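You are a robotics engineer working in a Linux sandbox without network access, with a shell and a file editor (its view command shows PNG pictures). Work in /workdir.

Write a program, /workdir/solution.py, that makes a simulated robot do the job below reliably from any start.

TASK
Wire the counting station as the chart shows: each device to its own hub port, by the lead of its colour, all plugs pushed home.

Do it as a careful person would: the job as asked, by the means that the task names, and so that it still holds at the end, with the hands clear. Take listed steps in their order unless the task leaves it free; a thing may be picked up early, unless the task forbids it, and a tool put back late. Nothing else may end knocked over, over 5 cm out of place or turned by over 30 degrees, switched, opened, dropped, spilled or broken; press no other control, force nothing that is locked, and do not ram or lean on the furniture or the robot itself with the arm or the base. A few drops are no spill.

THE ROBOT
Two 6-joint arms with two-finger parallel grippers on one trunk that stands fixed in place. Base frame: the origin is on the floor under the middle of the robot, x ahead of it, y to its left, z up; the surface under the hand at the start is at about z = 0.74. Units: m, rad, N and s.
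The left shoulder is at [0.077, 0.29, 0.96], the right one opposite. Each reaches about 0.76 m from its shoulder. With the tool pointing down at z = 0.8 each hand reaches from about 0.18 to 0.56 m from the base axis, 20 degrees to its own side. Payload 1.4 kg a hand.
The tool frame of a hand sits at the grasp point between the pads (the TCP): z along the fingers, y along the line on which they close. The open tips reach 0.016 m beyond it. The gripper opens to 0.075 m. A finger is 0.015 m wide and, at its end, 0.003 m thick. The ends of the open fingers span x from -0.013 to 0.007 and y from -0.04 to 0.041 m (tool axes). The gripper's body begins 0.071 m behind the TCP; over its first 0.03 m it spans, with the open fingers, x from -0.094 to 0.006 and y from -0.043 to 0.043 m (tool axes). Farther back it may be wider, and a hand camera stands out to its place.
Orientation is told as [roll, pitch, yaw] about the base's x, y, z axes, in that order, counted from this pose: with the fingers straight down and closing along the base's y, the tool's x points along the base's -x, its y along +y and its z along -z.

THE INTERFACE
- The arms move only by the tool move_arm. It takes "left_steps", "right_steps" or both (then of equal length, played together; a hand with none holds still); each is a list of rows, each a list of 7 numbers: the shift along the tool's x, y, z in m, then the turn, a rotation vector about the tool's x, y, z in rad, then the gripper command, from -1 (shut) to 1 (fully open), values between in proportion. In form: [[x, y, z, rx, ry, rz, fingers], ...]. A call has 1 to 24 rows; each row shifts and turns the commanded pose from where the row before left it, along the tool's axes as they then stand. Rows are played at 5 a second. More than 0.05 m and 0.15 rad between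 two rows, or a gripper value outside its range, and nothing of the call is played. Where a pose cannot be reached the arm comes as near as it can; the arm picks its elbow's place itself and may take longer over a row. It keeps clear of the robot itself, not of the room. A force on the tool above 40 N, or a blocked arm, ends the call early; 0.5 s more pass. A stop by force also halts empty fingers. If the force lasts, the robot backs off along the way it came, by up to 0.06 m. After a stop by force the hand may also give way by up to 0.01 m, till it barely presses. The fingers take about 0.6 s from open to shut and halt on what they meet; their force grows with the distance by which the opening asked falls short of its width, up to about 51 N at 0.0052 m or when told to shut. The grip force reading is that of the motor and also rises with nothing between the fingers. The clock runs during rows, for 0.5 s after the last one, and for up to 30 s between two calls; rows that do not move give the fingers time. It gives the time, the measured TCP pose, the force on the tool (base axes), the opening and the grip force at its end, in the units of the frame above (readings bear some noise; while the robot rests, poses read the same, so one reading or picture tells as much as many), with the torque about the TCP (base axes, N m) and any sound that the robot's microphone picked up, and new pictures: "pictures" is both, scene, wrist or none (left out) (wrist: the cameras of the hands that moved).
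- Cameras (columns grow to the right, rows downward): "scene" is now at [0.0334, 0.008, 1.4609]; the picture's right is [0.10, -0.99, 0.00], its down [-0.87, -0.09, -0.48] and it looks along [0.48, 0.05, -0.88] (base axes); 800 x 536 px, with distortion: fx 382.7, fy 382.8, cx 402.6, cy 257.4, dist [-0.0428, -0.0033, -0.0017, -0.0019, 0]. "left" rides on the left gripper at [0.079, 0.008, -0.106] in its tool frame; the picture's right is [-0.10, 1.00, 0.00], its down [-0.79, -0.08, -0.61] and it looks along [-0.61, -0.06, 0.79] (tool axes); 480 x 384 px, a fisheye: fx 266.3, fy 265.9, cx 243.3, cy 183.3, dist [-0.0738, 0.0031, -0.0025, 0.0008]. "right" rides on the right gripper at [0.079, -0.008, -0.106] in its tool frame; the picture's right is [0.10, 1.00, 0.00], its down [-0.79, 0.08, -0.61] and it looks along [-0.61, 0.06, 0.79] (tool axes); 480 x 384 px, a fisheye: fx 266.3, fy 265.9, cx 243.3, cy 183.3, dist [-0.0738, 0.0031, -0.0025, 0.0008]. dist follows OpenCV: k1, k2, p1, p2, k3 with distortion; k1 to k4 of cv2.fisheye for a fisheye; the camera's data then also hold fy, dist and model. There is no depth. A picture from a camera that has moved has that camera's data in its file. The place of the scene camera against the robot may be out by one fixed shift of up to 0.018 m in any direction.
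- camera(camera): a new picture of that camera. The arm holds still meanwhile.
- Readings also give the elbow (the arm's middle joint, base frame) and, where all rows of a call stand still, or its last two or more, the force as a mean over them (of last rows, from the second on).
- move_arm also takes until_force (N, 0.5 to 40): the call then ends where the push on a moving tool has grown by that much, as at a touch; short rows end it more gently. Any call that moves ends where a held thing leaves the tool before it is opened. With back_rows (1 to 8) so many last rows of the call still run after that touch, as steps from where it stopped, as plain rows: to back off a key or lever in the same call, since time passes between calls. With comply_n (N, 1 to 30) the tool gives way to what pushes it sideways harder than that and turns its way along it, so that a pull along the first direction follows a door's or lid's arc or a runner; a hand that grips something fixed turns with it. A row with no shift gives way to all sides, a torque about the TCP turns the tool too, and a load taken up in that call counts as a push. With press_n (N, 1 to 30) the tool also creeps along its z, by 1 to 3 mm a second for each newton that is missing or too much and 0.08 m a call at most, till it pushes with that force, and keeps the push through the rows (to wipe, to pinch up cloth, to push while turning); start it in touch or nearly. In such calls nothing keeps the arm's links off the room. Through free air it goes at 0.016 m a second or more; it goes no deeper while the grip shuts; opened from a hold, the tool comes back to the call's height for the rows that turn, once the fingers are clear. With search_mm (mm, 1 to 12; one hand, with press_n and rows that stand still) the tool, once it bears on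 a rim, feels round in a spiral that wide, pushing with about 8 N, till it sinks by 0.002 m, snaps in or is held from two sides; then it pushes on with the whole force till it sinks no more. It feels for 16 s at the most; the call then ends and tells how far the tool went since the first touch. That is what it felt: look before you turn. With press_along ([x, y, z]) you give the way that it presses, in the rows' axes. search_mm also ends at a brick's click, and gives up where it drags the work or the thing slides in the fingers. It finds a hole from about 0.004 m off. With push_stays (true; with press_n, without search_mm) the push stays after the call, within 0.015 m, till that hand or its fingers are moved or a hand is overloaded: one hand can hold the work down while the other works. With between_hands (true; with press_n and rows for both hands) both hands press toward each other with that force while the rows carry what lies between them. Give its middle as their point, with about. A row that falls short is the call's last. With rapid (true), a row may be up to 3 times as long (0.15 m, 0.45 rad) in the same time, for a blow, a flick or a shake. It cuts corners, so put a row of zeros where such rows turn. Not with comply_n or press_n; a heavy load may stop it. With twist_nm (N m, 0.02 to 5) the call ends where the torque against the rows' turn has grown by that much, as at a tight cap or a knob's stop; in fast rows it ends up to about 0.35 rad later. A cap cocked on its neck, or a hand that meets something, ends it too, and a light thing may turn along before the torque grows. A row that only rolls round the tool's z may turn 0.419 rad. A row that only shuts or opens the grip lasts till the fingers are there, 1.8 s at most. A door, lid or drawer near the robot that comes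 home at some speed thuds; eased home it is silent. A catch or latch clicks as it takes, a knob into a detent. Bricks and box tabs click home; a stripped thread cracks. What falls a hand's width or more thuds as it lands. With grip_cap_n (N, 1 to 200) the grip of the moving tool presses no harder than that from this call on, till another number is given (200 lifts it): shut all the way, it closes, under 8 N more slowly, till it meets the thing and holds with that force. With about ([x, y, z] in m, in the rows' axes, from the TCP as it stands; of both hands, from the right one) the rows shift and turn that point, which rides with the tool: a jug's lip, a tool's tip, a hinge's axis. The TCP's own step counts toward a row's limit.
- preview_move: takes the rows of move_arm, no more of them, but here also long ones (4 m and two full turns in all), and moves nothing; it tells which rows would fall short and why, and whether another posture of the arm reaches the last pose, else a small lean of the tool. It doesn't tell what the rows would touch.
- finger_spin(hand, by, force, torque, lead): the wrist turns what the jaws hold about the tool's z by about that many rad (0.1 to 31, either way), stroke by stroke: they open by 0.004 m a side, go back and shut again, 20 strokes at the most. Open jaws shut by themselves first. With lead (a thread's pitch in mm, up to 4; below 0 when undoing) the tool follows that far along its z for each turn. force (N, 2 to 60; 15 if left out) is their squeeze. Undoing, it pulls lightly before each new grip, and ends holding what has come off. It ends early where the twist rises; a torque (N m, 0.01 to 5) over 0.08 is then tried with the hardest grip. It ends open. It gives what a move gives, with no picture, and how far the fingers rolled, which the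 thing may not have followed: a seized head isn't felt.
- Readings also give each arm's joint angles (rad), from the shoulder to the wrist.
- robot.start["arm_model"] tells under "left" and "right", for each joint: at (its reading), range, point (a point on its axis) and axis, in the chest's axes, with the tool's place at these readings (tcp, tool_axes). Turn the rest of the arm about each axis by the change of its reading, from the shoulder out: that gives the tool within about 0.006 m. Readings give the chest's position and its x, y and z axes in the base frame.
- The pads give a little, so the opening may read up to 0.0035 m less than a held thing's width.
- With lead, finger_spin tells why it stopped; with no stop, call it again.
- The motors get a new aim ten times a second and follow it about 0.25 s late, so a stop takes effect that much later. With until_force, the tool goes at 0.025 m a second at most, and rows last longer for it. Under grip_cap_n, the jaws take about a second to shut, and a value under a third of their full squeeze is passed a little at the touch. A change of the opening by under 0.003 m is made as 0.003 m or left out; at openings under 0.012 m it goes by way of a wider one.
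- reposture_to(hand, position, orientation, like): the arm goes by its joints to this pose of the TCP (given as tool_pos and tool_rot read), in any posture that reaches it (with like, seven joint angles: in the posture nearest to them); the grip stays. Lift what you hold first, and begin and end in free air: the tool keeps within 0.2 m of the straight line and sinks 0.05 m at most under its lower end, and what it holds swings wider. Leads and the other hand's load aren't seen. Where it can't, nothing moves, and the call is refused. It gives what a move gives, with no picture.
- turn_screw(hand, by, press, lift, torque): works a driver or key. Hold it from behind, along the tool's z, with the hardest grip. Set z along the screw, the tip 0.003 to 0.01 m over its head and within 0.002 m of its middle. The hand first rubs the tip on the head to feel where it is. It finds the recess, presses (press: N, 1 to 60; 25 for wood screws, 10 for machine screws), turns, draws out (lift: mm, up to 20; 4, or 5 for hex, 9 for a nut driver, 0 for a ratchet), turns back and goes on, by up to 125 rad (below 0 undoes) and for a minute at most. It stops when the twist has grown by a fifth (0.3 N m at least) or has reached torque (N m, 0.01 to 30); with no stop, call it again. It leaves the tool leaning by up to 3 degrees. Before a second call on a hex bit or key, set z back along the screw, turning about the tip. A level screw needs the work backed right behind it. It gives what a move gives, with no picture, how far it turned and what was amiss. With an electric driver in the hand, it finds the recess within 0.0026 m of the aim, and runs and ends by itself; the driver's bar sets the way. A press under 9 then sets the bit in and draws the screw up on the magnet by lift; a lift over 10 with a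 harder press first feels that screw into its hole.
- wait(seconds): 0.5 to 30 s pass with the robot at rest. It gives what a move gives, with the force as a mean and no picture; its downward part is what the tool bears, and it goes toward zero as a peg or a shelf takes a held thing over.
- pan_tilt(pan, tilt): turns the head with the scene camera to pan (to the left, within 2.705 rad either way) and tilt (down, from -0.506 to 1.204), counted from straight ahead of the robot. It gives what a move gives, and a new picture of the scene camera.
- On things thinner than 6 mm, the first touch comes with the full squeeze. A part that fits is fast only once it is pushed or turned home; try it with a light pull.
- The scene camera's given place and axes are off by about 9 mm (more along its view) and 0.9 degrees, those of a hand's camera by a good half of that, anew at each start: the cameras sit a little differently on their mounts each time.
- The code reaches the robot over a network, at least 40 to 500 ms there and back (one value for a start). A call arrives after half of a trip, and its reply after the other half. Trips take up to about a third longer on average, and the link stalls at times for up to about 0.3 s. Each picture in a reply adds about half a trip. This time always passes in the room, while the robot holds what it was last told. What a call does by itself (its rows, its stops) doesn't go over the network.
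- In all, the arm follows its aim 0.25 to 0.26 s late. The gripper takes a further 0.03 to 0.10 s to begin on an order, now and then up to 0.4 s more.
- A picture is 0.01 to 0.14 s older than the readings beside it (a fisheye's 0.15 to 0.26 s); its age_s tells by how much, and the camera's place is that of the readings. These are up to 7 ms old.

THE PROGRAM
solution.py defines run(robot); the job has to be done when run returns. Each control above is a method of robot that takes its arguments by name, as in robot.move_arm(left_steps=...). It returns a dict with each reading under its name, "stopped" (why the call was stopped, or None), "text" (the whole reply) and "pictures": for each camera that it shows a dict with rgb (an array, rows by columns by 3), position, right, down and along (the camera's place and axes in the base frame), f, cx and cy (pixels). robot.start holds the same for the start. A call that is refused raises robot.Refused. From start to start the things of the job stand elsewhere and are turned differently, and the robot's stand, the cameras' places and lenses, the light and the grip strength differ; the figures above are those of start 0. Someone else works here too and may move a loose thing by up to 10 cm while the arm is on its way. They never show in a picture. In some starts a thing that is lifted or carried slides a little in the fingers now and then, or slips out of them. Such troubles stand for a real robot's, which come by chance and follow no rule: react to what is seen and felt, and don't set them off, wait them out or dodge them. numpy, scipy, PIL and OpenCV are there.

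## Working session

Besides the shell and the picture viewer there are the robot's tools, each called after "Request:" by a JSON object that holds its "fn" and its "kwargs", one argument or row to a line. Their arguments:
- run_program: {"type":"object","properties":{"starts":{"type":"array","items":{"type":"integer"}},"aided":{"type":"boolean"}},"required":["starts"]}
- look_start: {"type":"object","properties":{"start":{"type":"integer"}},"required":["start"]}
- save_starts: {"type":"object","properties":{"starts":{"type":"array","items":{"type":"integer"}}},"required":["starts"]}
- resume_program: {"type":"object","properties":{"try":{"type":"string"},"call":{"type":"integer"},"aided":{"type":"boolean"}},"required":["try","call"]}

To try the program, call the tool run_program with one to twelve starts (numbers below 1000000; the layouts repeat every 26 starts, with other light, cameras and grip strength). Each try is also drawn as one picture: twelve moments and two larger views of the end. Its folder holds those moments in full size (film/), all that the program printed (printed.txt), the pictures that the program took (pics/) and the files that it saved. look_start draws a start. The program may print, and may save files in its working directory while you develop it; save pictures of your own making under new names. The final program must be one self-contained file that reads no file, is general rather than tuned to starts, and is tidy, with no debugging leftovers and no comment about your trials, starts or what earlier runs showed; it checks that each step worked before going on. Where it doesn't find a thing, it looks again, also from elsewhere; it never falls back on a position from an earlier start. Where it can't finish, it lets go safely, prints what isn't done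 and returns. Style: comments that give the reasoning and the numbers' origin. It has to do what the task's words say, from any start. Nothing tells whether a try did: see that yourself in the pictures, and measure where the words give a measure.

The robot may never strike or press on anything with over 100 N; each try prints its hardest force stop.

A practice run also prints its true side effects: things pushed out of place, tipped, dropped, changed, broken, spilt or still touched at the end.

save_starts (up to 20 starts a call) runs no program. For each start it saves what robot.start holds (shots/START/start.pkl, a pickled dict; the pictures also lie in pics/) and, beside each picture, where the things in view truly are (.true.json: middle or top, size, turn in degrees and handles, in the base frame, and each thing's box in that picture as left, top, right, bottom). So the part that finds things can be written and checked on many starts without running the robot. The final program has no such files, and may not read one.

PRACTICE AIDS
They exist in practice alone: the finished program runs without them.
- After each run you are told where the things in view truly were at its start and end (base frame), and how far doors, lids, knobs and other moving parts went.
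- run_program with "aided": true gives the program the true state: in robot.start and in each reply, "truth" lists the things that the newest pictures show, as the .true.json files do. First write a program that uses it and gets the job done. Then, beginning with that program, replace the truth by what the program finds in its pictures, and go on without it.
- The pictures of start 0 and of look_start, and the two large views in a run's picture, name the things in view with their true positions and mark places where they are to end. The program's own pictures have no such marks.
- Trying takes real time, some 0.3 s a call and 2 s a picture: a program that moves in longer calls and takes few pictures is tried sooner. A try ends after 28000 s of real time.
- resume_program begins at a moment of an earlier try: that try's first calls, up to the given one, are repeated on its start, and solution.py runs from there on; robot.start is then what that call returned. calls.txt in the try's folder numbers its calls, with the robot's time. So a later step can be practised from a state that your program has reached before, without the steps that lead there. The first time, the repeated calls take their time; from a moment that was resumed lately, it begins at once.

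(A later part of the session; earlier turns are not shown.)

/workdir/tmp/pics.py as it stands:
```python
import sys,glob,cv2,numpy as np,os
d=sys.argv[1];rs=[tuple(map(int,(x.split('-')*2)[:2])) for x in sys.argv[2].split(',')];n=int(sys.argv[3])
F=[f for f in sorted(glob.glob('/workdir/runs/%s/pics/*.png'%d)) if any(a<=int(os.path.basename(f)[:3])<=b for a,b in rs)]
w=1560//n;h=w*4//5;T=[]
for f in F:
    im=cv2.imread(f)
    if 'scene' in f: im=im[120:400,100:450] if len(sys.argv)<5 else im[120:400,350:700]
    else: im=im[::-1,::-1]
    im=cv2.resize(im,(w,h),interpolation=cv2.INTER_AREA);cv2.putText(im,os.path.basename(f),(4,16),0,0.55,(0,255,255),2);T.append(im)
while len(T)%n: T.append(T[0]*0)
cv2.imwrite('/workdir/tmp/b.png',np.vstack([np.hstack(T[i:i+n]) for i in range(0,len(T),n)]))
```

View /workdir/runs/048_start77777/film.png

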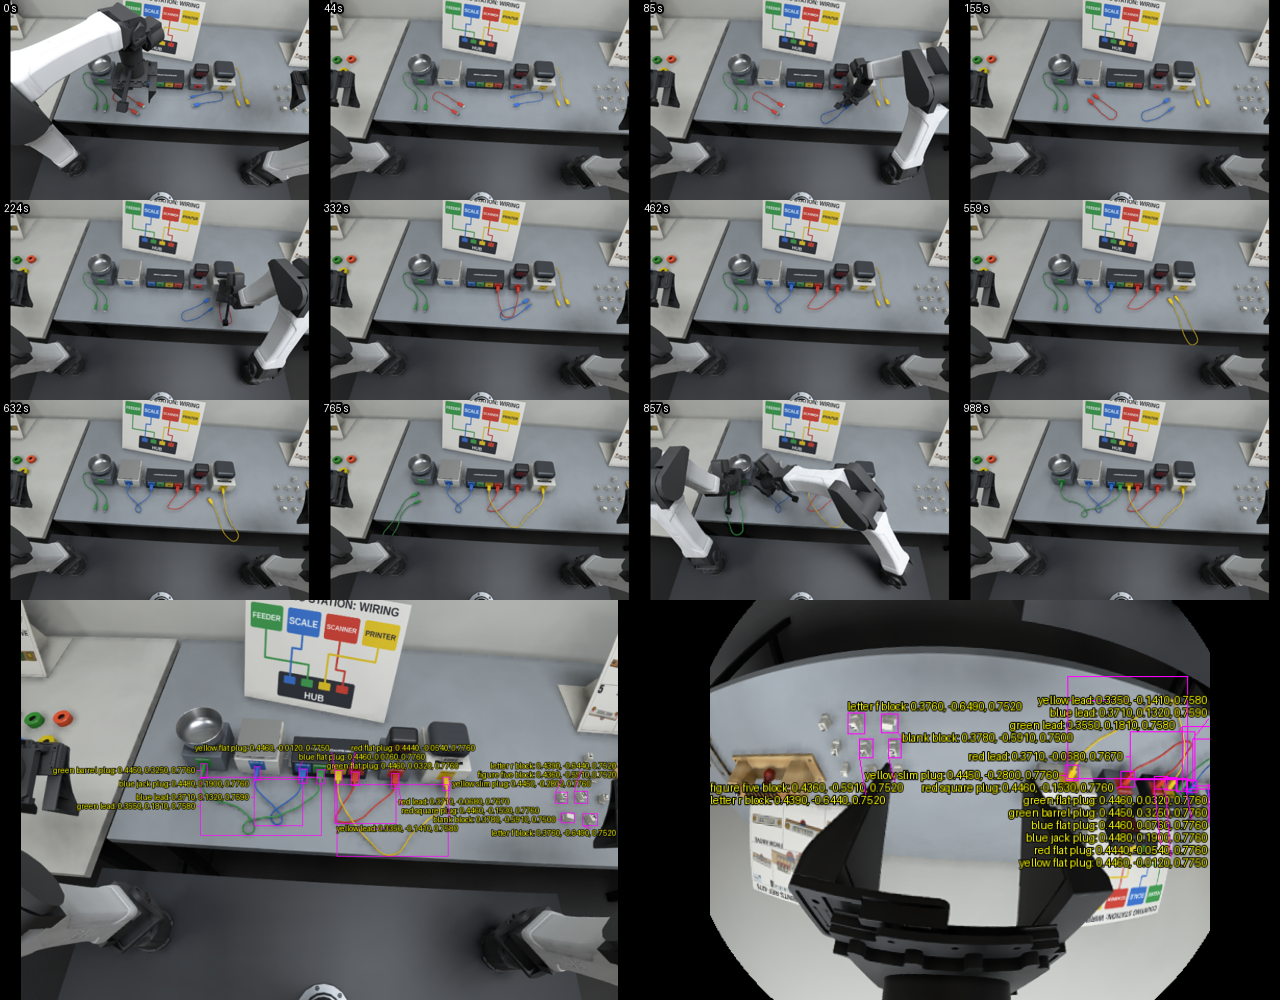

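```bash
cd /workdir; ls runs/048_start77777/pics | tr '\n' ' '; cat runs/048_start77777/printed.txt | head
```

```text
000_left.json 000_left.png 000_right.json 000_right.png 000_scene.json 000_scene.png 006_scene.json 006_scene.png 007_left.json 007_left.png 008_left.json 008_left.png 010_left.json 010_left.png 011_left.json 011_left.png 013_left.json 013_left.png 017_right.json 017_right.png 018_right.json 018_right.png 020_right.json 020_right.png 021_right.json 021_right.png 023_right.json 023_right.png 027_scene.json 027_scene.png 028_scene.json 028_scene.png 029_right.json 029_right.png 034_right.json 034_right.png 045_right.json 045_right.png 059_scene.json 059_scene.png 060_scene.json 060_scene.png 061_left.json 061_left.png 065_left.json 065_left.png 074_left.json 074_left.png 086_scene.json 086_scene.png 087_right.json 087_right.png 092_right.json 092_right.png 101_right.json 101_right.png 112_scene.json 112_scene.png 113_scene.json 113_scene.png 114_scene.json 114_scene.png 115_right.json 115_right.png 118_right.json 118_right.png 125_right.json 125_right.png 126_left.json 126_left.png 127_right.json 127_right.png 129_left.json 129_left.png 130_right.json 130_right.png 131_left.json 131_left.png 132_right.json 132_right.png 133_left.json 133_left.png 134_right.json 134_right.png 141_right.json 141_right.png 145_scene.json 145_scene.png 146_right.json 146_right.png 149_right.json 149_right.png 156_right.json 156_right.png 157_left.json 157_left.png 158_right.json 158_right.png 159_left.json 159_left.png 160_right.json 160_right.png 162_left.json 162_left.png 163_right.json 163_right.png 164_left.json 164_left.png 165_right.json 165_right.png 172_right.json 172_right.png 175_scene.json 175_scene.png 176_right.json 176_right.png 179_right.json 179_right.png 186_right.json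 186_right.png 187_left.json 187_left.png 188_right.json 188_right.png 189_left.json 189_left.png 190_right.json 190_right.png 191_left.json 191_left.png 192_right.json 192_right.png 193_left.json 193_left.png 194_right.json 194_right.png 203_left.json 203_left.png 207_scene.json 207_scene.png 208_left.json 208_left.png 210_left.json 210_left.png 217_left.json 217_left.png 218_right.json 218_right.png 219_left.json 219_left.png 220_right.json 220_right.png 221_left.json 221_left.png 222_right.json 222_right.png 223_left.json 223_left.png 224_right.json 224_right.png 225_left.json 225_left.png 232_left.json 232_left.png 235_scene.json 235_scene.png 236_right.json 236_right.png 238_right.json 238_right.png 246_right.json 246_right.png 256_scene.json 256_scene.png 257_right.json 257_right.png 260_right.json 260_right.png 267_right.json 267_right.png 277_scene.json 277_scene.png 278_scene.json 278_scene.png 279_right.json 279_right.png 282_right.json 282_right.png 288_right.json 288_right.png 289_left.json 289_left.png 290_right.json 290_right.png 291_left.json 291_left.png 292_right.json 292_right.png 294_left.json 294_left.png 295_right.json 295_right.png 296_left.json 296_left.png 297_right.json 297_right.png 298_left.json 298_left.png 306_right.json 306_right.png 310_scene.json 310_scene.png 311_right.json 311_right.png 313_right.json 313_right.png 319_right.json 319_right.png 320_left.json 320_left.png 321_right.json 321_right.png 322_left.json 322_left.png 323_right.json 323_right.png 324_left.json 324_left.png 325_right.json 325_right.png 327_left.json 327_left.png 328_right.json 328_right.png 329_left.json 329_left.png 330_right.json 330_right.png 331_left.json 331_left.png 332_right.json 332_right.png 333_left.json 333_left.png 334_right.json 334_right.png 335_left.json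 335_left.png 336_right.json 336_right.png 342_right.json 342_right.png 346_scene.json 346_scene.png 347_left.json 347_left.png 351_left.json 351_left.png 358_left.json 358_left.png 369_scene.json 369_scene.png 370_left.json 370_left.png 374_left.json 374_left.png 380_left.json 380_left.png 391_scene.json 391_scene.png 392_scene.json 392_scene.png 393_left.json 393_left.png 396_left.json 396_left.png 402_left.json 402_left.png 403_right.json 403_right.png 404_left.json 404_left.png 405_right.json 405_right.png 406_left.json 406_left.png 407_right.json 407_right.png 408_left.json 408_left.png 409_right.json 409_right.png 410_left.json 410_left.png 412_right.json 412_right.png 415_left.json 415_left.png 416_right.json 416_right.png 417_left.json 417_left.png 418_right.json 418_right.png 419_left.json 419_left.png 420_right.json 420_right.png 421_left.json 421_left.png 422_right.json 422_right.png 430_left.json 430_left.png 434_scene.json 434_scene.png 435_left.json 435_left.png 439_left.json 439_left.png 445_left.json 445_left.png 446_right.json 446_right.png 447_left.json 447_left.png 448_right.json 448_right.png 449_left.json 449_left.png 450_right.json 450_right.png 451_left.json 451_left.png 452_right.json 452_right.png 453_left.json 453_left.png 460_left.json 460_left.png 461_left.json 461_left.png 462_left.json 462_left.png 465_right.json 465_right.png 466_right.json 466_right.png 467_right.json 467_right.png 
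```

```bash
cd /workdir; python3 tmp/pics.py 048_start77777 306-322,342,346,465-467 4 r
```

```text
(no output)
```

View /workdir/tmp/b.png

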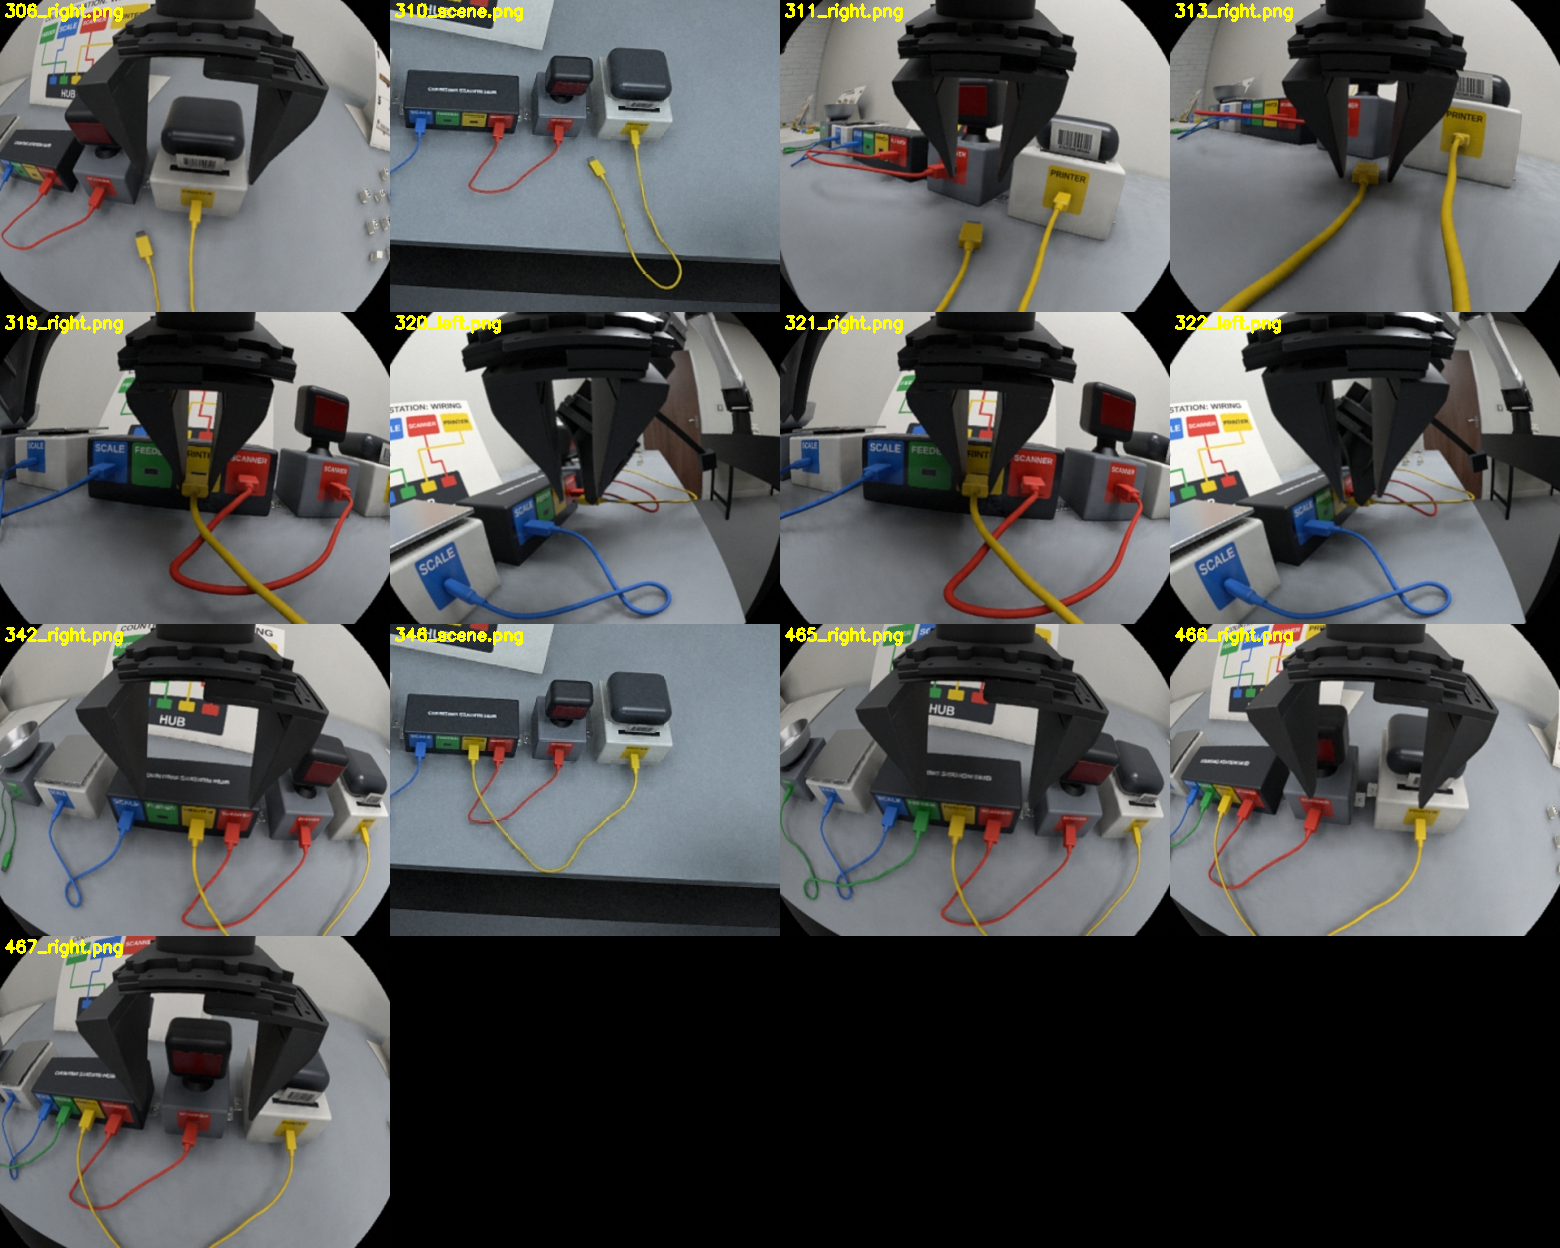

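```bash
cd /workdir; cat dev/p4_hold.py; sed -n 310,322p runs/048_start77777/calls.txt | cut -c1-300
```

```text
# ---------------------------------------------------------------------------
# Taking a plug, carrying it and pushing it home
# ---------------------------------------------------------------------------
FINGER_ROOM = 0.013     # opening beyond a plug's width: more than the aim's error, less than a neighbour's gap
PAD_GIVE = 0.001        # by this much the opening reads less than a held plug's width
HELD_AT = -0.0175       # the pads then lie wholly on the body, yet stay off the device when the plug is home
MOST_ROLL = 0.4         # rolled any more, the hand's upper finger would close above a lying plug
LEAN_STEP = 0.006       # so much higher may one finger end than the other: under the thinnest plug's 7.8 mm
ON_EDGE = 0.95          # a plug that is rolled further than this is taken by its broad faces
TRAIL_Z = 0.085         # over the plugs that are home, yet so low that a cable cannot fall on a device
LANE_X = -0.095         # from here back, the hand passes all devices at that height
PUSHES = (12, 19, 25, 30)       # N; plugs need 6 to 24 N by their kind, and get little more than it takes
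ROCKING = [(0.04, 0), (0, 0.04), (-0.04, 0), (0, -0.04)]    # pitch and yaw, rad: about the play of a tip in its port
HOME_GAP = 0.0018       # a plug that is home is flush; one that waits at its catch stands out by 3 mm


def port_frame(port):
    return shift(0, PORTS[port][1], PORT_Z)


def surroundings(view, port, colour):
    """The pixels where a plug at this port has no outline: its label, and the plugs and cables beside it."""
    canvas = np.zeros(view.value.shape, np.float32)
    corners = np.array(list(product([0], (-0.5, 0.5), (-0.5, 0.5)))) * [0, *LABEL_SIZE]
    paint(canvas, view.project(corners + [0, PORTS[port][1], LABEL_Z]))
    return np.max([canvas] + [mask for other, mask in view.masks.items() if other != colour], axis=0)


def widened(mask, pixels=2):
    return cv2.dilate(mask, np.ones((2 * pixels + 1,) * 2))


class Grasp(namedtuple("Grasp", "arm pitch reverse lean", defaults=(False, 0))):
    """A way to take a plug by its sides. Only a hand that is pitched back over the cable can plug it in.

    A hand that leans to a side (+1 or -1) gets past a device; one finger then ends higher, but still beside the plug.
    """

    def roll(self, plug):
        """Pads are too rough to set a rolled plug straight, so the hand rolls with it."""
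        roll = plug.roll - np.copysign(np.pi / 2, plug.roll) * (abs(plug.roll) > ON_EDGE)
        return np.clip(roll, -MOST_ROLL, MOST_ROLL) if abs(roll) > 0.07 else 0

    def opening(self, plug):
        return min(plug.shape.extent(plug.roll - self.roll(plug)) + FINGER_ROOM, OPEN_WIDTH)

    def tool(self, plug):
        """The tool's pose, with the fingers' ends 1 mm over the level of the plug's underside."""
        roll = self.roll(plug) + self.lean * LEAN_STEP / self.opening(plug)
        axes = euler(roll, tilt(plug.frame), heading(plug.frame)) @ hand_axes(0, self.pitch, np.pi * self.reverse)
        end = apply(plug.frame, [-0.010 if self.reverse else -0.016 if plug.kind == "pair" else HELD_AT, 0, 0])
        underside = 0 if end[2] < 0.02 else end[2] - plug.shape.height / 2
        end[2] = underside + 0.001 + abs(np.sin(roll)) * self.opening(plug) / 2
        return pose(axes, end - axes @ FINGER_END)

    def carried(self, plug, frame):
        """The tool's pose once it has carried the plug to this one."""
        return frame @ inverse(plug.frame) @ self.tool(plug)

    def fits(self, plug, boxes, room=0.005, carried_to=None):
        """Whether the hand has room and reach at the plug, or with the plug once that is carried to a pose."""
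        tool = self.tool(plug) if carried_to is None else self.carried(plug, carried_to)
        return (self.arm.clearance(tool, self.opening(plug), boxes) > room
                and self.arm.reaches(tool, shift(0, 0, 0.05) @ tool))


class Hold:
    """A plug that a hand closes on."""

    def __init__(self, grasp, plug):
        self.arm, self.plug, self.grasp = grasp.arm, plug, grasp
        self.held = None        # the plug's frame in the tool's
        self.aim = np.zeros(3)  # what friction and sag take from a move at the port, added to the next one
        self.model = None       # the arm as it was known just before the port; pecks are all reckoned by that one
        self.run_up = None      # joint turns from there to where a peck starts
        self.port = self.witness = None     # where it is being plugged in, and the other arm, which watches that

    def tool(self, frame):
        return frame @ inverse(self.held)

    def check(self):
        if self.arm.width < 0.004:
            raise Trouble("the plug slipped out")

    # -- taking and laying down ---------------------------------------------
    def take(self):
        """From a hover to fingers shut on a lying plug. Each look corrects what the last move missed."""
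        arm = self.arm
        goal = self.grasp.tool(self.plug)
        for _ in range(4):
            arm.opening = self.grasp.opening(self.plug)
            arm.move(shift(0, 0, 0.014) @ goal, speed=0.1)
            arm.settle(shift(0, 0, 0.014) @ goal, 0.002, 2)
            if arm.pose[2, 3] - goal[2, 3] > 0.02:
                raise Trouble("something holds the hand up")
            # Aimed 2 mm too deep, the fingers' ends surely come down on the table.
            view = arm.look(arm.nudge(0, 0, -0.016, 0.04, picture=True))
            # From low down, only its size tells a plug's distance, and its glow falsifies that: keep the hover's.
            grazing = self.grasp.pitch < -0.45 and view.marks >= LEAST_MARKS
            doubt = (0.0003 if grazing else 0.0025, 0.0025)
            seen = self.plug.fit_lying(view, doubt, widened(arm.finger_mask(view), 1))
            if seen.match > 0.45:
                self.plug = seen
            elif self.plug.coloured(view) < 0.15:   # shade or sheen may spoil its outline, but leave some of its colour
                raise Trouble("the plug is not between the fingers")
            goal = self.grasp.tool(self.plug)
            miss = euler(0, 0, -heading(self.plug.frame)) @ (apply(arm.pose, FINGER_END) - apply(goal, FINGER_END))
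            askew = euler(0, 0, -heading(self.plug.frame)) @ rotvec(arm.pose[:3, :3] @ goal[:3, :3].T)
            if abs(miss[0]) < 0.003 and abs(miss[1]) < 0.006 and miss[2] < 0.0035 and abs(askew[0]) < 0.1:
                return self.close()
            if miss[2] > 0.012:     # higher than a finger that has landed on a plug
                break
            arm.nudge(0, 0, 0.035, 0.08)
        raise Trouble("the fingers do not come down beside the plug")

    def take_in_port(self):
        """The same for a plug that sticks in its port. No table stops the fingers there, so they go well past it."""
        goal = shift(0, 0, -0.003) @ self.grasp.tool(self.plug)
        self.arm.move(shift(0, 0, 0.014) @ goal, speed=0.1)
        self.arm.settle(shift(0, 0, 0.014) @ goal, 0.002, 2)
        self.arm.nudge(0, 0, -0.014, 0.04)
        self.arm.settle(goal, 0.001, 3)
        self.close()

    def close(self):
        """Closing pads centre the plug and turn its length along them."""
        arm, held = self.arm, inverse(self.arm.pose) @ self.plug.frame
        arm.squeeze = LIGHT_GRIP
        arm.grip(0, rest=6)
        self.check()
        if self.plug.kind != "pair":    # squeezed hard, two plugs would ride up on each other
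            if arm.width > np.hypot(self.plug.shape.width, self.plug.shape.height) + 0.001:
                raise Trouble("the fingers hold more than the plug")
            arm.squeeze = FIRM_GRIP
            arm.grip(0, rest=2)
        along = unit(held[:3, 0] * [1, 0, 1])
        across = [0, np.sign(held[1, 1]), 0] if self.flush else unit(np.cross(held[:3, 2], along))
        middle = self.plug.shape.middle
        axes = np.c_[along, across, np.cross(along, across)]
        self.held = pose(axes, apply(held, middle) * [1, 0, 1]) @ shift(*-middle)

    @property
    def flush(self):
        """Whether the opening is the plug's width. Held by its corners, or with a cable, it is wider."""
        return -0.0012 < self.arm.width + PAD_GIVE - self.plug.shape.width < 0.0009

    def carry(self, goal, height, lane=True, run_in=(0, 0, 0)):
        """Take the tool up to a height, across (if asked, first back from the devices) and down to this pose."""
        arm = self.arm
        arm.local = np.eye(4)
        up = arm.highest(arm.pose, height)
        out = shift(min(0, LANE_X - up[0, 3]), 0, 0) @ up
        over = arm.highest(shift(*-np.array(run_in)) @ goal, height)
        arm.move(up, *[out][:lane and arm.reaches(out, margin=0.04)],
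                 over if arm.reaches(over, margin=0.04) else arm.highest(goal, height), speed=0.12)
        self.check()
        arm.move(goal, speed=0.1)
        self.check()

    def lay(self):
        """Down until a finger's end is on the table, and let go."""
        arm = self.arm
        arm.touch_down()
        if self.plug.kind != "pair" or arm.width < 0.022:
            return self.let_go()
        pair = self.plug.squeezed(arm.pose @ self.held)
        arm.grip(arm.width + FINGER_ROOM, rest=2)
        view = arm.look(arm.nudge(0, 0, 0.035, 0.08, picture=True))
        seen = pair.fit_lying(view, 0.003, arm.finger_mask(view))
        self.part(seen if seen.match > 0.6 and seen.tidy else pair)

    def let_go(self):
        self.arm.grip(min(self.arm.width + FINGER_ROOM, OPEN_WIDTH), rest=2, may_stop=True)
        self.arm.nudge(0, 0, 0.035, 0.06)

    def part(self, pair):
        """Friction keeps two laid plugs together. Shut fingers go down between their cables and open a gap."""
        arm = self.arm
        between = np.mean([apply(plug.frame, [-BODY - CONE - 0.004, 0, 0]) for plug in pair.plugs], axis=0)
        above = shift(*([*between[:2], 0.014] - apply(arm.pose, FINGER_END))) @ arm.pose
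        arm.opening, arm.squeeze = 0, FIRM_GRIP
        arm.move(shift(0, 0, 0.015) @ above, above, speed=0.06, rest=1)
        arm.settle(above, 0.0015, 3)
        arm.touch_down()
        arm.opening = 0.013
        arm.nudge(0, 0, 0.003, 0.008)   # this takes the weight off the fingers, which would dig in as they slide
        # Pushed at the back only, the plugs would just turn their noses together; so on between the bodies.
        arm.nudge(*0.026 * pair.frame[:2, 0], 0.002, 0.04)
        self.let_go()

    # -- plugging in --------------------------------------------------------
    def measure(self, reply):
        """Where the plug is now. The own camera places the hand; the other sees from the side how the plug has slid.

        Returns where the hand alone has brought the tip, without that slide.
        """
        def covered(view):
            return np.maximum(self.plug.silhouette(view, 5), widened(self.arm.finger_mask(view)))

        self.check()
        self.plug.frame = self.arm.pose @ self.held
        self.arm.look(reply, lambda view: self.plug.silhouette(view, 5), learn=self.tip[0] < -0.002)
        self.plug.frame = self.arm.pose @ self.held
        brought = self.tip
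        view = self.witness.look(hidden=covered)
        hidden = widened(np.maximum(self.arm.finger_mask(view), surroundings(view, self.port, self.plug.colour)), 1)
        # At the port the plug's front merges with the label, so how far it sticks out can only be seen before that.
        clear = brought[0] < -0.002
        along, across, tipped = (0.002, 0.002, 0.08) if clear else (0.0003, 0.001, 0.04)

        def trial(x, z, angle):
            pads = self.plug.frame @ shift(HELD_AT, 0, 0) @ pose(turn([0, angle, 0]), [x, 0, z])
            return (self.plug.moved(pads @ shift(-HELD_AT, 0, 0))
                    .fit(view, [along, 0.0001, across, 0.002, tipped, 0.002], (3, 2, 2), pads, hidden))

        plug = trial(0, 0, 0)
        # In deep shadow there is little outline to fit; the plug then counts as held more or less as before.
        trust = np.clip((plug.match - 0.45) / 0.35, 0, 1)
        if plug.match < 0.7:
            slides = product((0, -0.005, 0.005) if brought[0] < -0.01 else (0,), (0, -0.004, 0.004), (0, -0.25, 0.25))
            slid = max((trial(*slide) for slide in slides), key=lambda other: other.support)
            if slid.match > 0.6 and slid.support > 1.1 * plug.support + 2:
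                plug, trust = slid, 1
        plug.frame = self.plug.frame @ twist_pose(trust * pose_twist(inverse(self.plug.frame) @ plug.frame))
        self.plug, self.held = plug, inverse(self.arm.pose) @ plug.frame
        return brought

    @property
    def tip(self):
        """The end of the plug's tip, counted from the middle of the port's mouth."""
        return apply(inverse(port_frame(self.port)) @ self.plug.frame, [self.plug.shape.tip, 0, 0])

    def joints(self, x, y=0.0, z=0.0, force=0.0, lean=(0, 0)):
        """The joint commands that bring the tip to this place, along the port or leaning from it, and push."""
        tip = shift(self.plug.shape.tip, 0, 0)
        goal = port_frame(self.port) @ pose(euler(0, *lean), self.aim + [x, y, z]) @ inverse(tip)
        joints = self.model.joints_for(self.tool(goal))
        return joints + self.model.wind_up(joints, (self.held @ tip)[:3, 3], [force, 0, 0])

    def go(self, way, speeds, picture=True):
        arm = self.arm
        rows = arm.rows_to([arm.chain(joints)[0] for joints in way], speeds)
        return arm.play(rows + [np.zeros(6)], picture, may_stop=True)

    def peck(self, y, z):
        """Draw back, come in slowly and press with some 9 N, which takes a tip that is in the mouth a little way in."""
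        near = self.joints(-0.003, y, z)
        miss = self.measure(self.go([self.joints(-0.01, y, z), near + self.run_up, near + self.run_up, near,
                                     self.joints(0.004, y, z, 1), self.joints(0.004, y, z, 6)],
                                    [0.09, 0.06, 0.06, 0.025, 0.015, 0.05]))[1:] - [y, z]
        # A tip that misses the mouth skids some 2 mm further off as it is pressed, so only a part is made up for.
        self.aim[1:] -= np.sign(miss) * np.clip(np.abs(miss) - 0.0024, 0.4 * np.abs(miss), 0.003)

    @property
    def snapped(self):
        return "snap" in " ".join(self.arm.sounds)

    def entered(self, depth):
        """Whether the tip is in the mouth: seen that deep, or so well centred that rather its depth is misread."""
        off = np.linalg.norm(self.tip[1:])
        return off < 0.0025 and self.tip[0] > (depth if off > 0.0008 else -0.001)

    def push(self):
        """Push ever harder until the plug snaps in, which tells that it is home. False on the rim or if it binds."""
        for force in PUSHES:
            if self.snapped:
                break
            depth = self.tip[0]
            # Rocking frees a tip that binds, and the joints too, whose friction would keep back some 5 N of the push.
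            leans = [(0, 0), *(ROCKING if force > 20 else []), (0, 0)]
            way = [self.joints(depth + 0.002, force=force, lean=lean) for lean in leans]
            reply = self.go(way + [self.joints(depth, force=3)], 0.07)
            if not self.snapped:
                self.measure(reply)
                if not self.entered(min(0.0022, depth + 0.0003)):    # on the rim it gets no further, or skids off
                    break
        return self.snapped

    def insert(self, port, witness, boxes):
        """Find the port by pecks, each aimed by pictures of the last, and push the plug home."""
        arm, self.port, self.witness = self.arm, port, witness
        arm.sounds.clear()
        self.measure(None)
        if arm.clearance(self.tool(port_frame(port)), arm.width, boxes) < -0.003:
            raise Trouble("the plug has tipped in the fingers")
        # If every joint comes in from the same side each time, its friction leaves the same error each time.
        self.model = arm
        near = self.joints(-0.003)
        turns = self.joints(-0.018) - near
        self.run_up = np.copysign(np.maximum(np.abs(turns), FRICTION_SPAN), turns)
        if self.tip[0] < -0.002:
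            self.measure(self.go([near + self.run_up] * 2 + [near], [0.06, 0.06, 0.025]))
        tip = apply(self.held, [self.plug.shape.tip, 0, 0])
        self.model, self.aim[1:] = copy(arm), (apply(arm.base @ arm.command, tip) - apply(arm.base @ arm.read, tip))[1:]
        # The mouth catches a tip within about 1 mm. Each miss makes the port less likely to be just there.
        spots = np.array(list(product(np.arange(-6, 7), repeat=2))) * 0.0005
        odds = (1 + ((spots / 0.001) ** 2).sum(1)) ** -2
        faults = 0
        for count in range(16):
            # A tip that seems to be on the rim is pushed now and then too, since its depth may be misread.
            if (self.snapped or self.entered(0.0008 if count % 4 < 3 else -0.002)) and self.push():
                # Slack first: joints that are still wound up would jerk the opening fingers into the device.
                self.go([self.joints(self.plug.shape.tip)], 0.05, picture=False)
                return self.let_go()
            if count:
                odds *= 1 - 0.7 * np.exp(-((spots - self.tip[1:]) ** 2).sum(1) / 0.001 ** 2)
                faults += abs(self.tip[0]) > 0.004
            if faults == 3:
                raise Trouble("the plug binds, or something is in its way")
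            self.peck(*spots[odds.argmax()])
        raise Trouble("the tip does not find the port")
310 730.4 s move_arm
311 736.1 s move_arm
312 738.8 s move_arm
313 742.0 s move_arm
314 743.6 s move_arm
315 745.1 s move_arm
316 746.8 s move_arm
317 749.4 s move_arm
318 750.5 s move_arm
319 752.2 s move_arm
320 753.5 s move_arm
321 755.2 s move_arm
322 756.7 s move_arm
```

```bash
cd /workdir; cat dev/p2_arm.py
```

```text
# ---------------------------------------------------------------------------
# An arm. Its readings are degrees off, mostly by a fixed error in each joint, by
# sag and by play. Every hand picture that shows labels refines a model of these
# errors, so that poses can be given and read in the station's frame.
# ---------------------------------------------------------------------------
JOINTS = [0, 1, 3, 4, 5, 6]     # the readings list seven; the third is a dummy
OPEN_WIDTH = 0.075
LIGHT_GRIP, FIRM_GRIP = 14, 200     # N; fingers that close on the table could wedge the hand with their full force
PLAY = 0.0025                   # half the play in the base joint, rad
OFFSETS, SAG, LAG, MOUNT, STAND = slice(0, 6), slice(6, 12), 12, slice(13, 19), slice(19, 25)
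USUAL_ERRORS = np.r_[np.zeros(6), 0, 0.009, 0.002, 0.03, 0.06, 0, PLAY, np.zeros(12)]
ERROR_SPREAD = np.r_[0.015, 0.015, 0.015, 0.05, 0.05, 0.07,         # joint zeros, rad
                     1e-6, 0.01, 0.01, 0.06, 0.06, 0.06,            # sag, rad for each m of lever
                     0.001,                                         # play
                     [0.004] * 3, [0.006] * 3,                      # hand camera on its mount
                     0.015, 0.015, 0.003, 0.004, 0.003, 0.015]      # robot against the station
STIFFNESS = np.array([80, 80, 80, 10, 10, 10])      # N m for each rad that a joint trails its command
FRICTION_SPAN = np.array([0.012, 0.022, 0.022, 0.016, 0.008, 0.008])    # a joint may ignore a turn this small, rad
JOINT_SCATTER = np.array([0.001, 0.0007, 0.001, 0.002, 0.002, 0.002])   # what the model leaves, rad
FINGERTIPS = np.array([[0.005, 0.039, 0.016], [0.005, -0.039, 0.016]])  # the open fingers' ends, seen by the camera
FINGER_END = FINGERTIPS.mean(0)
CAMERA_BALL = (0.079, 0, -0.106, 0.026)     # a sphere round the hand camera: x, y, z, radius
LEAST_MARKS = 25                # points on labels' edges that place a camera: half of one label's rim
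SAFE_Z = 0.15                   # with the tool this high, the whole hand clears every device


def finger_outline(opening):
    """Corners of one finger in the tool's frame, from the hand's pictures and the robot's data."""
    return np.array([(0.005, 0.002, 0.016), (0.005, 0.013, -0.022), (0.008, 0.025, -0.058),
                     (-0.004, 0.002, 0.016), (-0.018, 0.003, -0.001), (-0.088, 0.025, -0.06)]) + [0, opening / 2, 0]


def hand_shape(opening):
    """Spheres (x, y, z, radius) in the tool's frame that outline the hand."""
    tip, knee, heel, toe, nose, brow = finger_outline(opening)
    edges = [(toe, tip), (nose, knee), (brow, heel)]
    body = [((-0.094, 0, -0.071), (0.008, 0, -0.071)), ((-0.094, 0.048, -0.071), (0.008, 0.048, -0.071)),
            ((-0.094, 0.048, -0.1), (0.008, 0.05, -0.1))]
    points = np.concatenate([np.linspace(np.linspace(*a, 12), np.linspace(*b, 12), 12).reshape(-1, 3)
                             for strip in (edges, body) for a, b in zip(strip, strip[1:])])
    points = np.r_[points, points * [1, -1, 1]]
    return np.r_[np.c_[points, np.zeros(len(points))], [CAMERA_BALL, (-0.04, 0, -0.15, 0.05)]]


def box_gaps(points, boxes):
    """Each point's distance from the nearest of these boxes."""
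    x, y, z = (np.maximum(boxes[:, 2 * axis] - points[:, axis, None], points[:, axis, None] - boxes[:, 2 * axis + 1])
               for axis in range(3))
    radii = boxes[:, 6]
    across = np.hypot(np.maximum(x + radii, 0), np.maximum(y + radii, 0)) - radii
    return np.hypot(np.maximum(across, 0), np.maximum(z, 0)).min(1)


def twists_at(frame, axes, points):
    """Columns: how the frame moves, in its own axes, for a turn about each of these lines."""
    back = frame[:3, :3].T
    return np.vstack([back @ np.cross(axes, frame[:3, 3] - points).T, back @ axes.T])


class Arm:
    def __init__(self, robot, side):
        self.robot, self.side = robot, side
        self.sign = 1 if side == "left" else -1
        model, start = robot.start["arm_model"][side], robot.start
        chest = pose(np.array(start["chest axes"], float).T, start["chest position"])
        self.home = np.array(model["at"])[JOINTS]
        self.limits = np.array(model["range"])[JOINTS]
        self.points = apply(chest, np.array(model["point"])[JOINTS])
        self.axes = unit(np.array(model["axis"])[JOINTS] @ chest[:3, :3].T)
        self.tool = chest @ pose(Rotation.from_matrix(np.array(model["tool_axes"]).T).as_matrix(), model["tcp"])
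        self.errors = USUAL_ERRORS.copy()
        self.covariance = np.diag(ERROR_SPREAD ** 2)
        self.sightings, self.tip_sightings = [], ([], [])
        self.station = None
        self.base = shift(0, 0, -TABLE_Z)   # the base frame in the station's, once that is found
        self.local = np.eye(4)      # what the last picture showed beyond the model
        self.joints, self.slack = self.home, 0.0
        self.sounds = []
        self.note(start)
        self.command = self.read
        self.opening, self.squeeze = self.width, LIGHT_GRIP

    # -- kinematics ---------------------------------------------------------
    def chain(self, joints):
        """The tool's pose in the base frame, and the joints' axes and points."""
        frame, axes, points = np.eye(4), [], []
        for axis, point, angle in zip(self.axes, self.points, joints - self.home):
            axes.append(frame[:3, :3] @ axis)
            points.append(apply(frame, point))
            rotation = turn(axis * angle)
            frame = frame @ pose(rotation, point - rotation @ point)
        return frame @ self.tool, np.array(axes), np.array(points)

    def true_chain(self, joints, slack):
        """As chain, with the errors and in the station's frame; also each joint's lever for sag."""
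        tool, axes, points = self.chain(joints)
        down, hand = [0, 0, -1], apply(tool, [-0.035, 0, -0.11])
        levers = (axes * np.cross(hand - points, down)).sum(1)
        levers[:3] += (axes[:3] * np.cross(points[3] - points[:3], down)).sum(1)
        true = joints + self.errors[OFFSETS] + self.errors[SAG] * levers
        true[0] -= self.errors[LAG] * slack
        stand = twist_pose(self.errors[STAND]) @ self.base
        true_tool, axes, points = self.chain(true)
        return stand @ true_tool, axes @ stand[:3, :3].T, apply(stand, points), levers, tool

    def solve(self, goal, joints=None, margin=0.03):
        """Joint readings at which the tool truly is at the goal; None if it is out of reach."""
        joints = self.joints if joints is None else joints
        goal = inverse(self.local) @ goal
        for _ in range(40):
            tool, axes, points, _, _ = self.true_chain(joints, self.slack)
            miss = pose_twist(inverse(tool) @ goal)
            if np.abs(miss).max() < 5e-5:
                return joints
            jacobian = twists_at(tool, axes, points)
            step = np.linalg.solve(jacobian.T @ jacobian + 1e-5 * np.eye(6), jacobian.T @ miss)
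            moved = np.clip(joints + step * min(1, 0.5 / np.abs(step).max()),
                            self.limits[:, 0] + margin, self.limits[:, 1] - margin)
            if np.abs(moved - joints).max() < 1e-5:
                break
            joints = moved
        return None

    def reaches(self, *goals, margin=0.08):
        joints = self.home
        for goal in goals:
            # A quick test first: the last joint turns the hand by 2.06 rad from the arm's bearing at most.
            x, y, _ = goal[:3, 3] - apply(self.base, self.points[0])
            if np.hypot(x, y) > 0.68 or abs(hand_angles(goal)[2] - np.arctan2(y, x)) > 2.25:
                return False
            joints = self.solve(goal, joints, margin)
            if joints is None:
                return False
        return True

    def clearance(self, tool, opening, boxes):
        """The hand's least distance from the boxes, the table (but for the fingers) and the robot's own stand."""
        shape = hand_shape(opening)
        points, radii = apply(tool, shape[:, :3]), shape[:, 3]
        # The stand's plate begins 0.16 m ahead of the base's origin and is 0.83 m high; the arm keeps off it.
        x, y, z = apply(inverse(self.base), points).T
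        stand = np.maximum(np.maximum(x - 0.165, z - 0.835), np.abs(y) - 0.43) - radii
        table = (points[:, 2] - radii)[shape[:, 2] < -0.03]
        return min((box_gaps(points, boxes) - radii).min(), stand.min(), table.min() - 0.004)

    # -- readings -----------------------------------------------------------
    def note(self, reply):
        side = self.side
        joints = np.array(reply[side + "_joint angles"])[JOINTS]
        self.slack = np.clip(self.slack + (joints[0] - self.joints[0]) / PLAY, -1, 1)
        self.joints = joints
        self.read = pose(hand_axes(*reply[side + "_tool_rot"]), reply[side + "_tool_pos"])
        self.width = reply[side + "_width"]
        if reply.get("heard"):
            self.sounds.append(str(reply["heard"]))

    @property
    def pose(self):
        true, _, _, _, told = self.true_chain(self.joints, self.slack)
        return self.local @ true @ inverse(told) @ self.read

    def camera_model(self, joints, slack, told_camera):
        """The camera's modelled pose, its Jacobian in the errors, and the scatter around it."""
        true, axes, points, levers, told = self.true_chain(joints, slack)
        camera = true @ inverse(told) @ told_camera @ twist_pose(self.errors[MOUNT])
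        by_joint = twists_at(camera, axes, points)
        jacobian = np.c_[by_joint, by_joint * levers, -slack * by_joint[:, 0], np.eye(6),
                         np.vstack([camera[:3, :3].T, np.zeros((3, 3))]),
                         twists_at(camera, np.eye(3), np.zeros((3, 3)))]
        scatter = (by_joint * JOINT_SCATTER ** 2) @ by_joint.T + np.diag([2e-4] * 3 + [5e-4] * 3) ** 2
        return camera, jacobian, scatter

    def look(self, reply=None, hidden=None, learn=True):
        """A hand picture, located against the labels. The model learns from it, unless a load bends the arm."""
        if reply is None or self.side not in reply["pictures"]:
            reply = self.robot.camera(camera=self.side)
        view = View(reply["pictures"][self.side])
        state = (self.joints, self.slack, view.told)
        self.told_mount = inverse(self.read) @ view.told
        view.pose, jacobian, scatter = self.camera_model(*state)
        doubt = jacobian @ self.covariance @ jacobian.T + scatter
        information, gradient, view.marks = self.station.locate(view, doubt, hidden and hidden(view))
        if view.marks >= LEAST_MARKS:
            if learn:
                keep = np.eye(6) - information @ np.linalg.inv(information + np.linalg.inv(scatter))
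                self.sightings.append((state, view.pose, keep @ information, keep @ gradient))
                self.calibrate()
            self.local = view.pose @ inverse(self.camera_model(*state)[0])
        else:
            view.pose = self.local @ self.camera_model(*state)[0]
        return view

    def finger_mask(self, view):
        """The pixels of a picture, this hand's or the other's, that the fingers cover."""
        canvas = np.zeros(view.value.shape, np.float32)
        for side in (1, -1):
            outline = finger_outline(self.width)
            inner = outline * [1, 0, 1] + [0, self.width / 2, 0]
            paint(canvas, view.project(apply(self.pose, np.r_[outline, inner] * [1, side, 1])))
        return canvas

    @property
    def mount(self):
        """The camera in the tool's frame."""
        return self.told_mount @ twist_pose(self.errors[MOUNT])

    def note_fingertips(self, view):
        """Find the open fingers' ends against the table: they tie the camera to the tool."""
        grid = np.stack(np.meshgrid(*[np.arange(-30, 30, 0.25)] * 2), -1)
        for tip, sightings in zip(FINGERTIPS, self.tip_sightings):
            expected, behind = view.pixels(apply(inverse(self.mount), [tip, tip - [0, 0, 0.01]]))
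            if not -0.24 < view.on_level(expected, 0)[0, 0] < -0.03:
                continue
            ahead = unit(expected - behind)
            pixels = expected + grid[..., :1] * ahead + grid[..., 1:] * ahead[::-1] * [1, -1]
            value = sample(view.value, pixels)
            dark, bright = np.percentile(value, 2), np.median(value[:, -40:])
            _, parts = cv2.connectedComponents((value < 0.55 * dark + 0.45 * bright).astype(np.uint8))
            finger = parts == np.bincount(parts[:, 0], minlength=2)[1:].argmax() + 1
            widths = finger.sum(0)
            end = int((widths > 4).sum())
            # A finger is a narrow wedge; anything else is dark background that merged with it.
            if bright > 1.7 * dark and 50 < end < 225 and 12 < widths[end - 16] < 44 > widths[end - 48] / 1.7:
                sightings.append(pixels[int(round(np.nonzero(finger[:, end - 16:end])[0].mean())), end])
        self.eye = view
        self.calibrate()

    def fingertip_pixels(self):
        """The ends' places in the picture, once two sightings of each agree."""
        places = []
        for sightings in map(np.array, self.tip_sightings):
            agreeing = [sightings[np.linalg.norm(sightings - one, axis=1) < 1.5] for one in sightings]
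            if max(map(len, agreeing), default=0) < 2:
                return None
            places.append(max(agreeing, key=len).mean(0))
        return np.array(places)

    def calibrate(self):
        """Least squares of the arm's errors over all pictures so far."""
        tips = self.fingertip_pixels()
        for _ in range(3 if len(self.sightings) < 8 else 1):
            information = np.diag(ERROR_SPREAD ** -2.0)
            gradient = information @ (self.errors - USUAL_ERRORS)
            for state, seen, weight, slope in self.sightings:
                camera, jacobian, _ = self.camera_model(*state)
                miss = pose_twist(inverse(seen) @ camera)
                trust = 1 / (1 + miss @ weight @ miss / 30)     # pictures in contact or amiss count less
                information += trust * jacobian.T @ weight @ jacobian
                gradient += trust * jacobian.T @ (weight @ miss + slope)
            if tips is not None:
                jacobian, miss = slopes(lambda twist: (self.eye.pixels(
                    apply(inverse(self.mount @ twist_pose(twist)), FINGERTIPS)) - tips).ravel() / 0.5, TWIST_STEPS)
                information[MOUNT, MOUNT] += jacobian.T @ jacobian
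                gradient[MOUNT] += jacobian.T @ miss
            self.covariance = np.linalg.inv(information)
            self.errors = self.errors - self.covariance @ gradient

    # -- motion -------------------------------------------------------------
    def play(self, rows, picture=False, may_stop=False):
        """Send rows of (shift, turn) at the present opening, and follow the commanded pose."""
        grip = float(np.clip(2 * self.opening / OPEN_WIDTH - 1, -1, 1))
        for first in range(0, len(rows), 24):
            part, last = rows[first:first + 24], first + 24 >= len(rows)
            reply = self.robot.move_arm(**{self.side + "_steps": [[*map(float, row), grip] for row in part]},
                                        pictures="wrist" if picture and last else "none", grip_cap_n=self.squeeze)
            self.note(reply)
            for row in part:
                self.command = self.command @ twist_pose(np.asarray(row, float))
            # After a stop the robot goes on from where it is.
            why = reply["stopped"] or ("out of reach" in reply["text"] and "out of reach")
            if why:
                self.command = self.read
                self.note(self.robot.wait(seconds=0.5))     # it may still be backing off
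                if not may_stop:
                    raise Trouble(f"the {self.side} arm stopped ({why})")
                return {"stopped": why, "pictures": {}}
        return reply

    def rows_to(self, commands, speeds):
        """Rows through these commanded poses, in m/s (one for all, or one each); a repeated pose is a pause."""
        rows, now = [], self.command
        for goal, speed in zip(commands, np.broadcast_to(speeds, len(commands))):
            travel, swing = goal[:3, 3] - now[:3, 3], rotvec(now[:3, :3].T @ goal[:3, :3])
            count = int(max(np.linalg.norm(travel) / min(speed / 5, 0.048),
                            np.linalg.norm(swing) / min(speed * 0.9, 0.14)) + 1)
            for _ in range(count):
                rows.append(np.r_[now[:3, :3].T @ travel, swing] / count)
                now = now @ twist_pose(rows[-1])
        return rows

    def nudge(self, x, y, z, speed, picture=False):
        """Shift the hand along the station's axes, as far as it will go."""
        rows = self.rows_to([inverse(self.base) @ shift(x, y, z) @ self.base @ self.command], speed)
        return self.play(rows + [np.zeros(6)] * picture, picture, may_stop=True)

    def touch_down(self):
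        """Lower the hand until a finger's end, or the camera, is on the table. Friction may swallow a centimetre."""
        for _ in range(3):
            height = min(apply(self.pose, FINGER_END)[2] - abs(self.pose[2, 1]) * self.width / 2,
                         apply(self.pose, CAMERA_BALL[:3])[2] - CAMERA_BALL[3] - 0.002)
            if height < 0.0015 or self.read[2, 3] - self.command[2, 3] > 0.009:     # there, or held up by something
                break
            if self.nudge(0, 0, -height - 0.002, 0.025)["stopped"]:     # slowly, since the knock grows with the speed
                break

    def joints_for(self, goal, near=None):
        for joints in (near, self.home):
            joints = self.solve(goal, joints)
            if joints is not None:
                return joints
        raise Trouble(f"the {self.side} hand cannot reach {goal[:3, 3].round(3)}")

    def wind_up(self, joints, point, force):
        """How far the soft joints' commands must lead, for a point of the tool to push with this force."""
        tool, axes, points, _, _ = self.true_chain(joints, self.slack)
        return np.cross(axes, apply(tool, point) - points) @ force / STIFFNESS

    def move(self, *goals, speed=0.2, rest=0, picture=False):
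        """Go through true poses; speed in m/s. The yaw never passes 180 degrees, which no wrist can."""
        commands, now, joints = [], self.pose, self.joints
        for goal in goals:
            a, b = (np.r_[frame[:3, 3], hand_angles(frame)] for frame in (now, goal))
            count = int(max(np.linalg.norm((b - a)[:3]) / min(speed / 5, 0.048),
                            np.linalg.norm((b - a)[3:]) / min(speed * 0.9, 0.14)) * 1.1 + 1)
            way = [joints]
            for point in np.linspace(a, b, count + 1)[1:]:
                way.append(self.solve(pose(hand_axes(*point[3:]), point[:3]), way[-1]))
                if way[-1] is None:     # the straight way leaves the reach; the way by the joints never does
                    way = np.linspace(joints, self.joints_for(goal, joints), count + 1)
                    break
            commands += [self.chain(step)[0] for step in way[1:]]
            now, joints = goal, way[-1]
        return self.play(self.rows_to(commands, speed) + [np.zeros(6)] * (rest + picture), picture)

    def travel(self, goal, height=SAFE_Z, **options):
        """Straight up, across at that height, and straight down to the goal."""
        self.local = np.eye(4)
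        return self.move(self.highest(self.pose, height), self.highest(goal, height), goal, **options)

    def highest(self, frame, height):
        """The pose raised as near to that height as the arm can."""
        for z in np.arange(height, frame[2, 3], -0.02):
            if self.reaches(raised(frame, z), margin=0.04):
                return raised(frame, z)
        return frame

    def grip(self, opening, rest=1, **options):
        self.opening = opening
        return self.play([np.zeros(6)] * rest, **options)

    def settle(self, goal, tolerance=0.0006, tries=5):
        """Friction leaves the tool millimetres off: add what is missing to the command."""
        for _ in range(tries):
            miss = pose_twist(inverse(self.pose) @ goal)
            if np.linalg.norm(miss[:3]) < tolerance and np.linalg.norm(miss[3:]) < 0.02:
                return True
            self.play(self.rows_to([self.command @ twist_pose(0.8 * miss)], 0.05))
        return False

    def park(self):
        """Up and out to the side, clear of the head camera's view and of the other arm."""
        place, angles = [0.22, 0.47 * self.sign, TABLE_Z + 0.25], [0, -0.3, 0]
        aside = pose(hand_axes(*angles), place)
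        if np.linalg.norm(self.read[:3, 3] - place) < 0.03:
            return
        self.local = np.eye(4)
        try:
            self.move(self.highest(self.pose, SAFE_Z), self.base @ aside, speed=0.24)
        except Trouble:     # too near to the robot's own body for the straight way: get clear of the table at least
            self.nudge(0, 0, max(0, SAFE_Z - self.pose[2, 3]), 0.1)
        # This makes the commanded pose exactly known again, whatever stops there were.
        self.note(self.robot.reposture_to(hand=self.side, position=place, orientation=angles))
        self.command = aside
```

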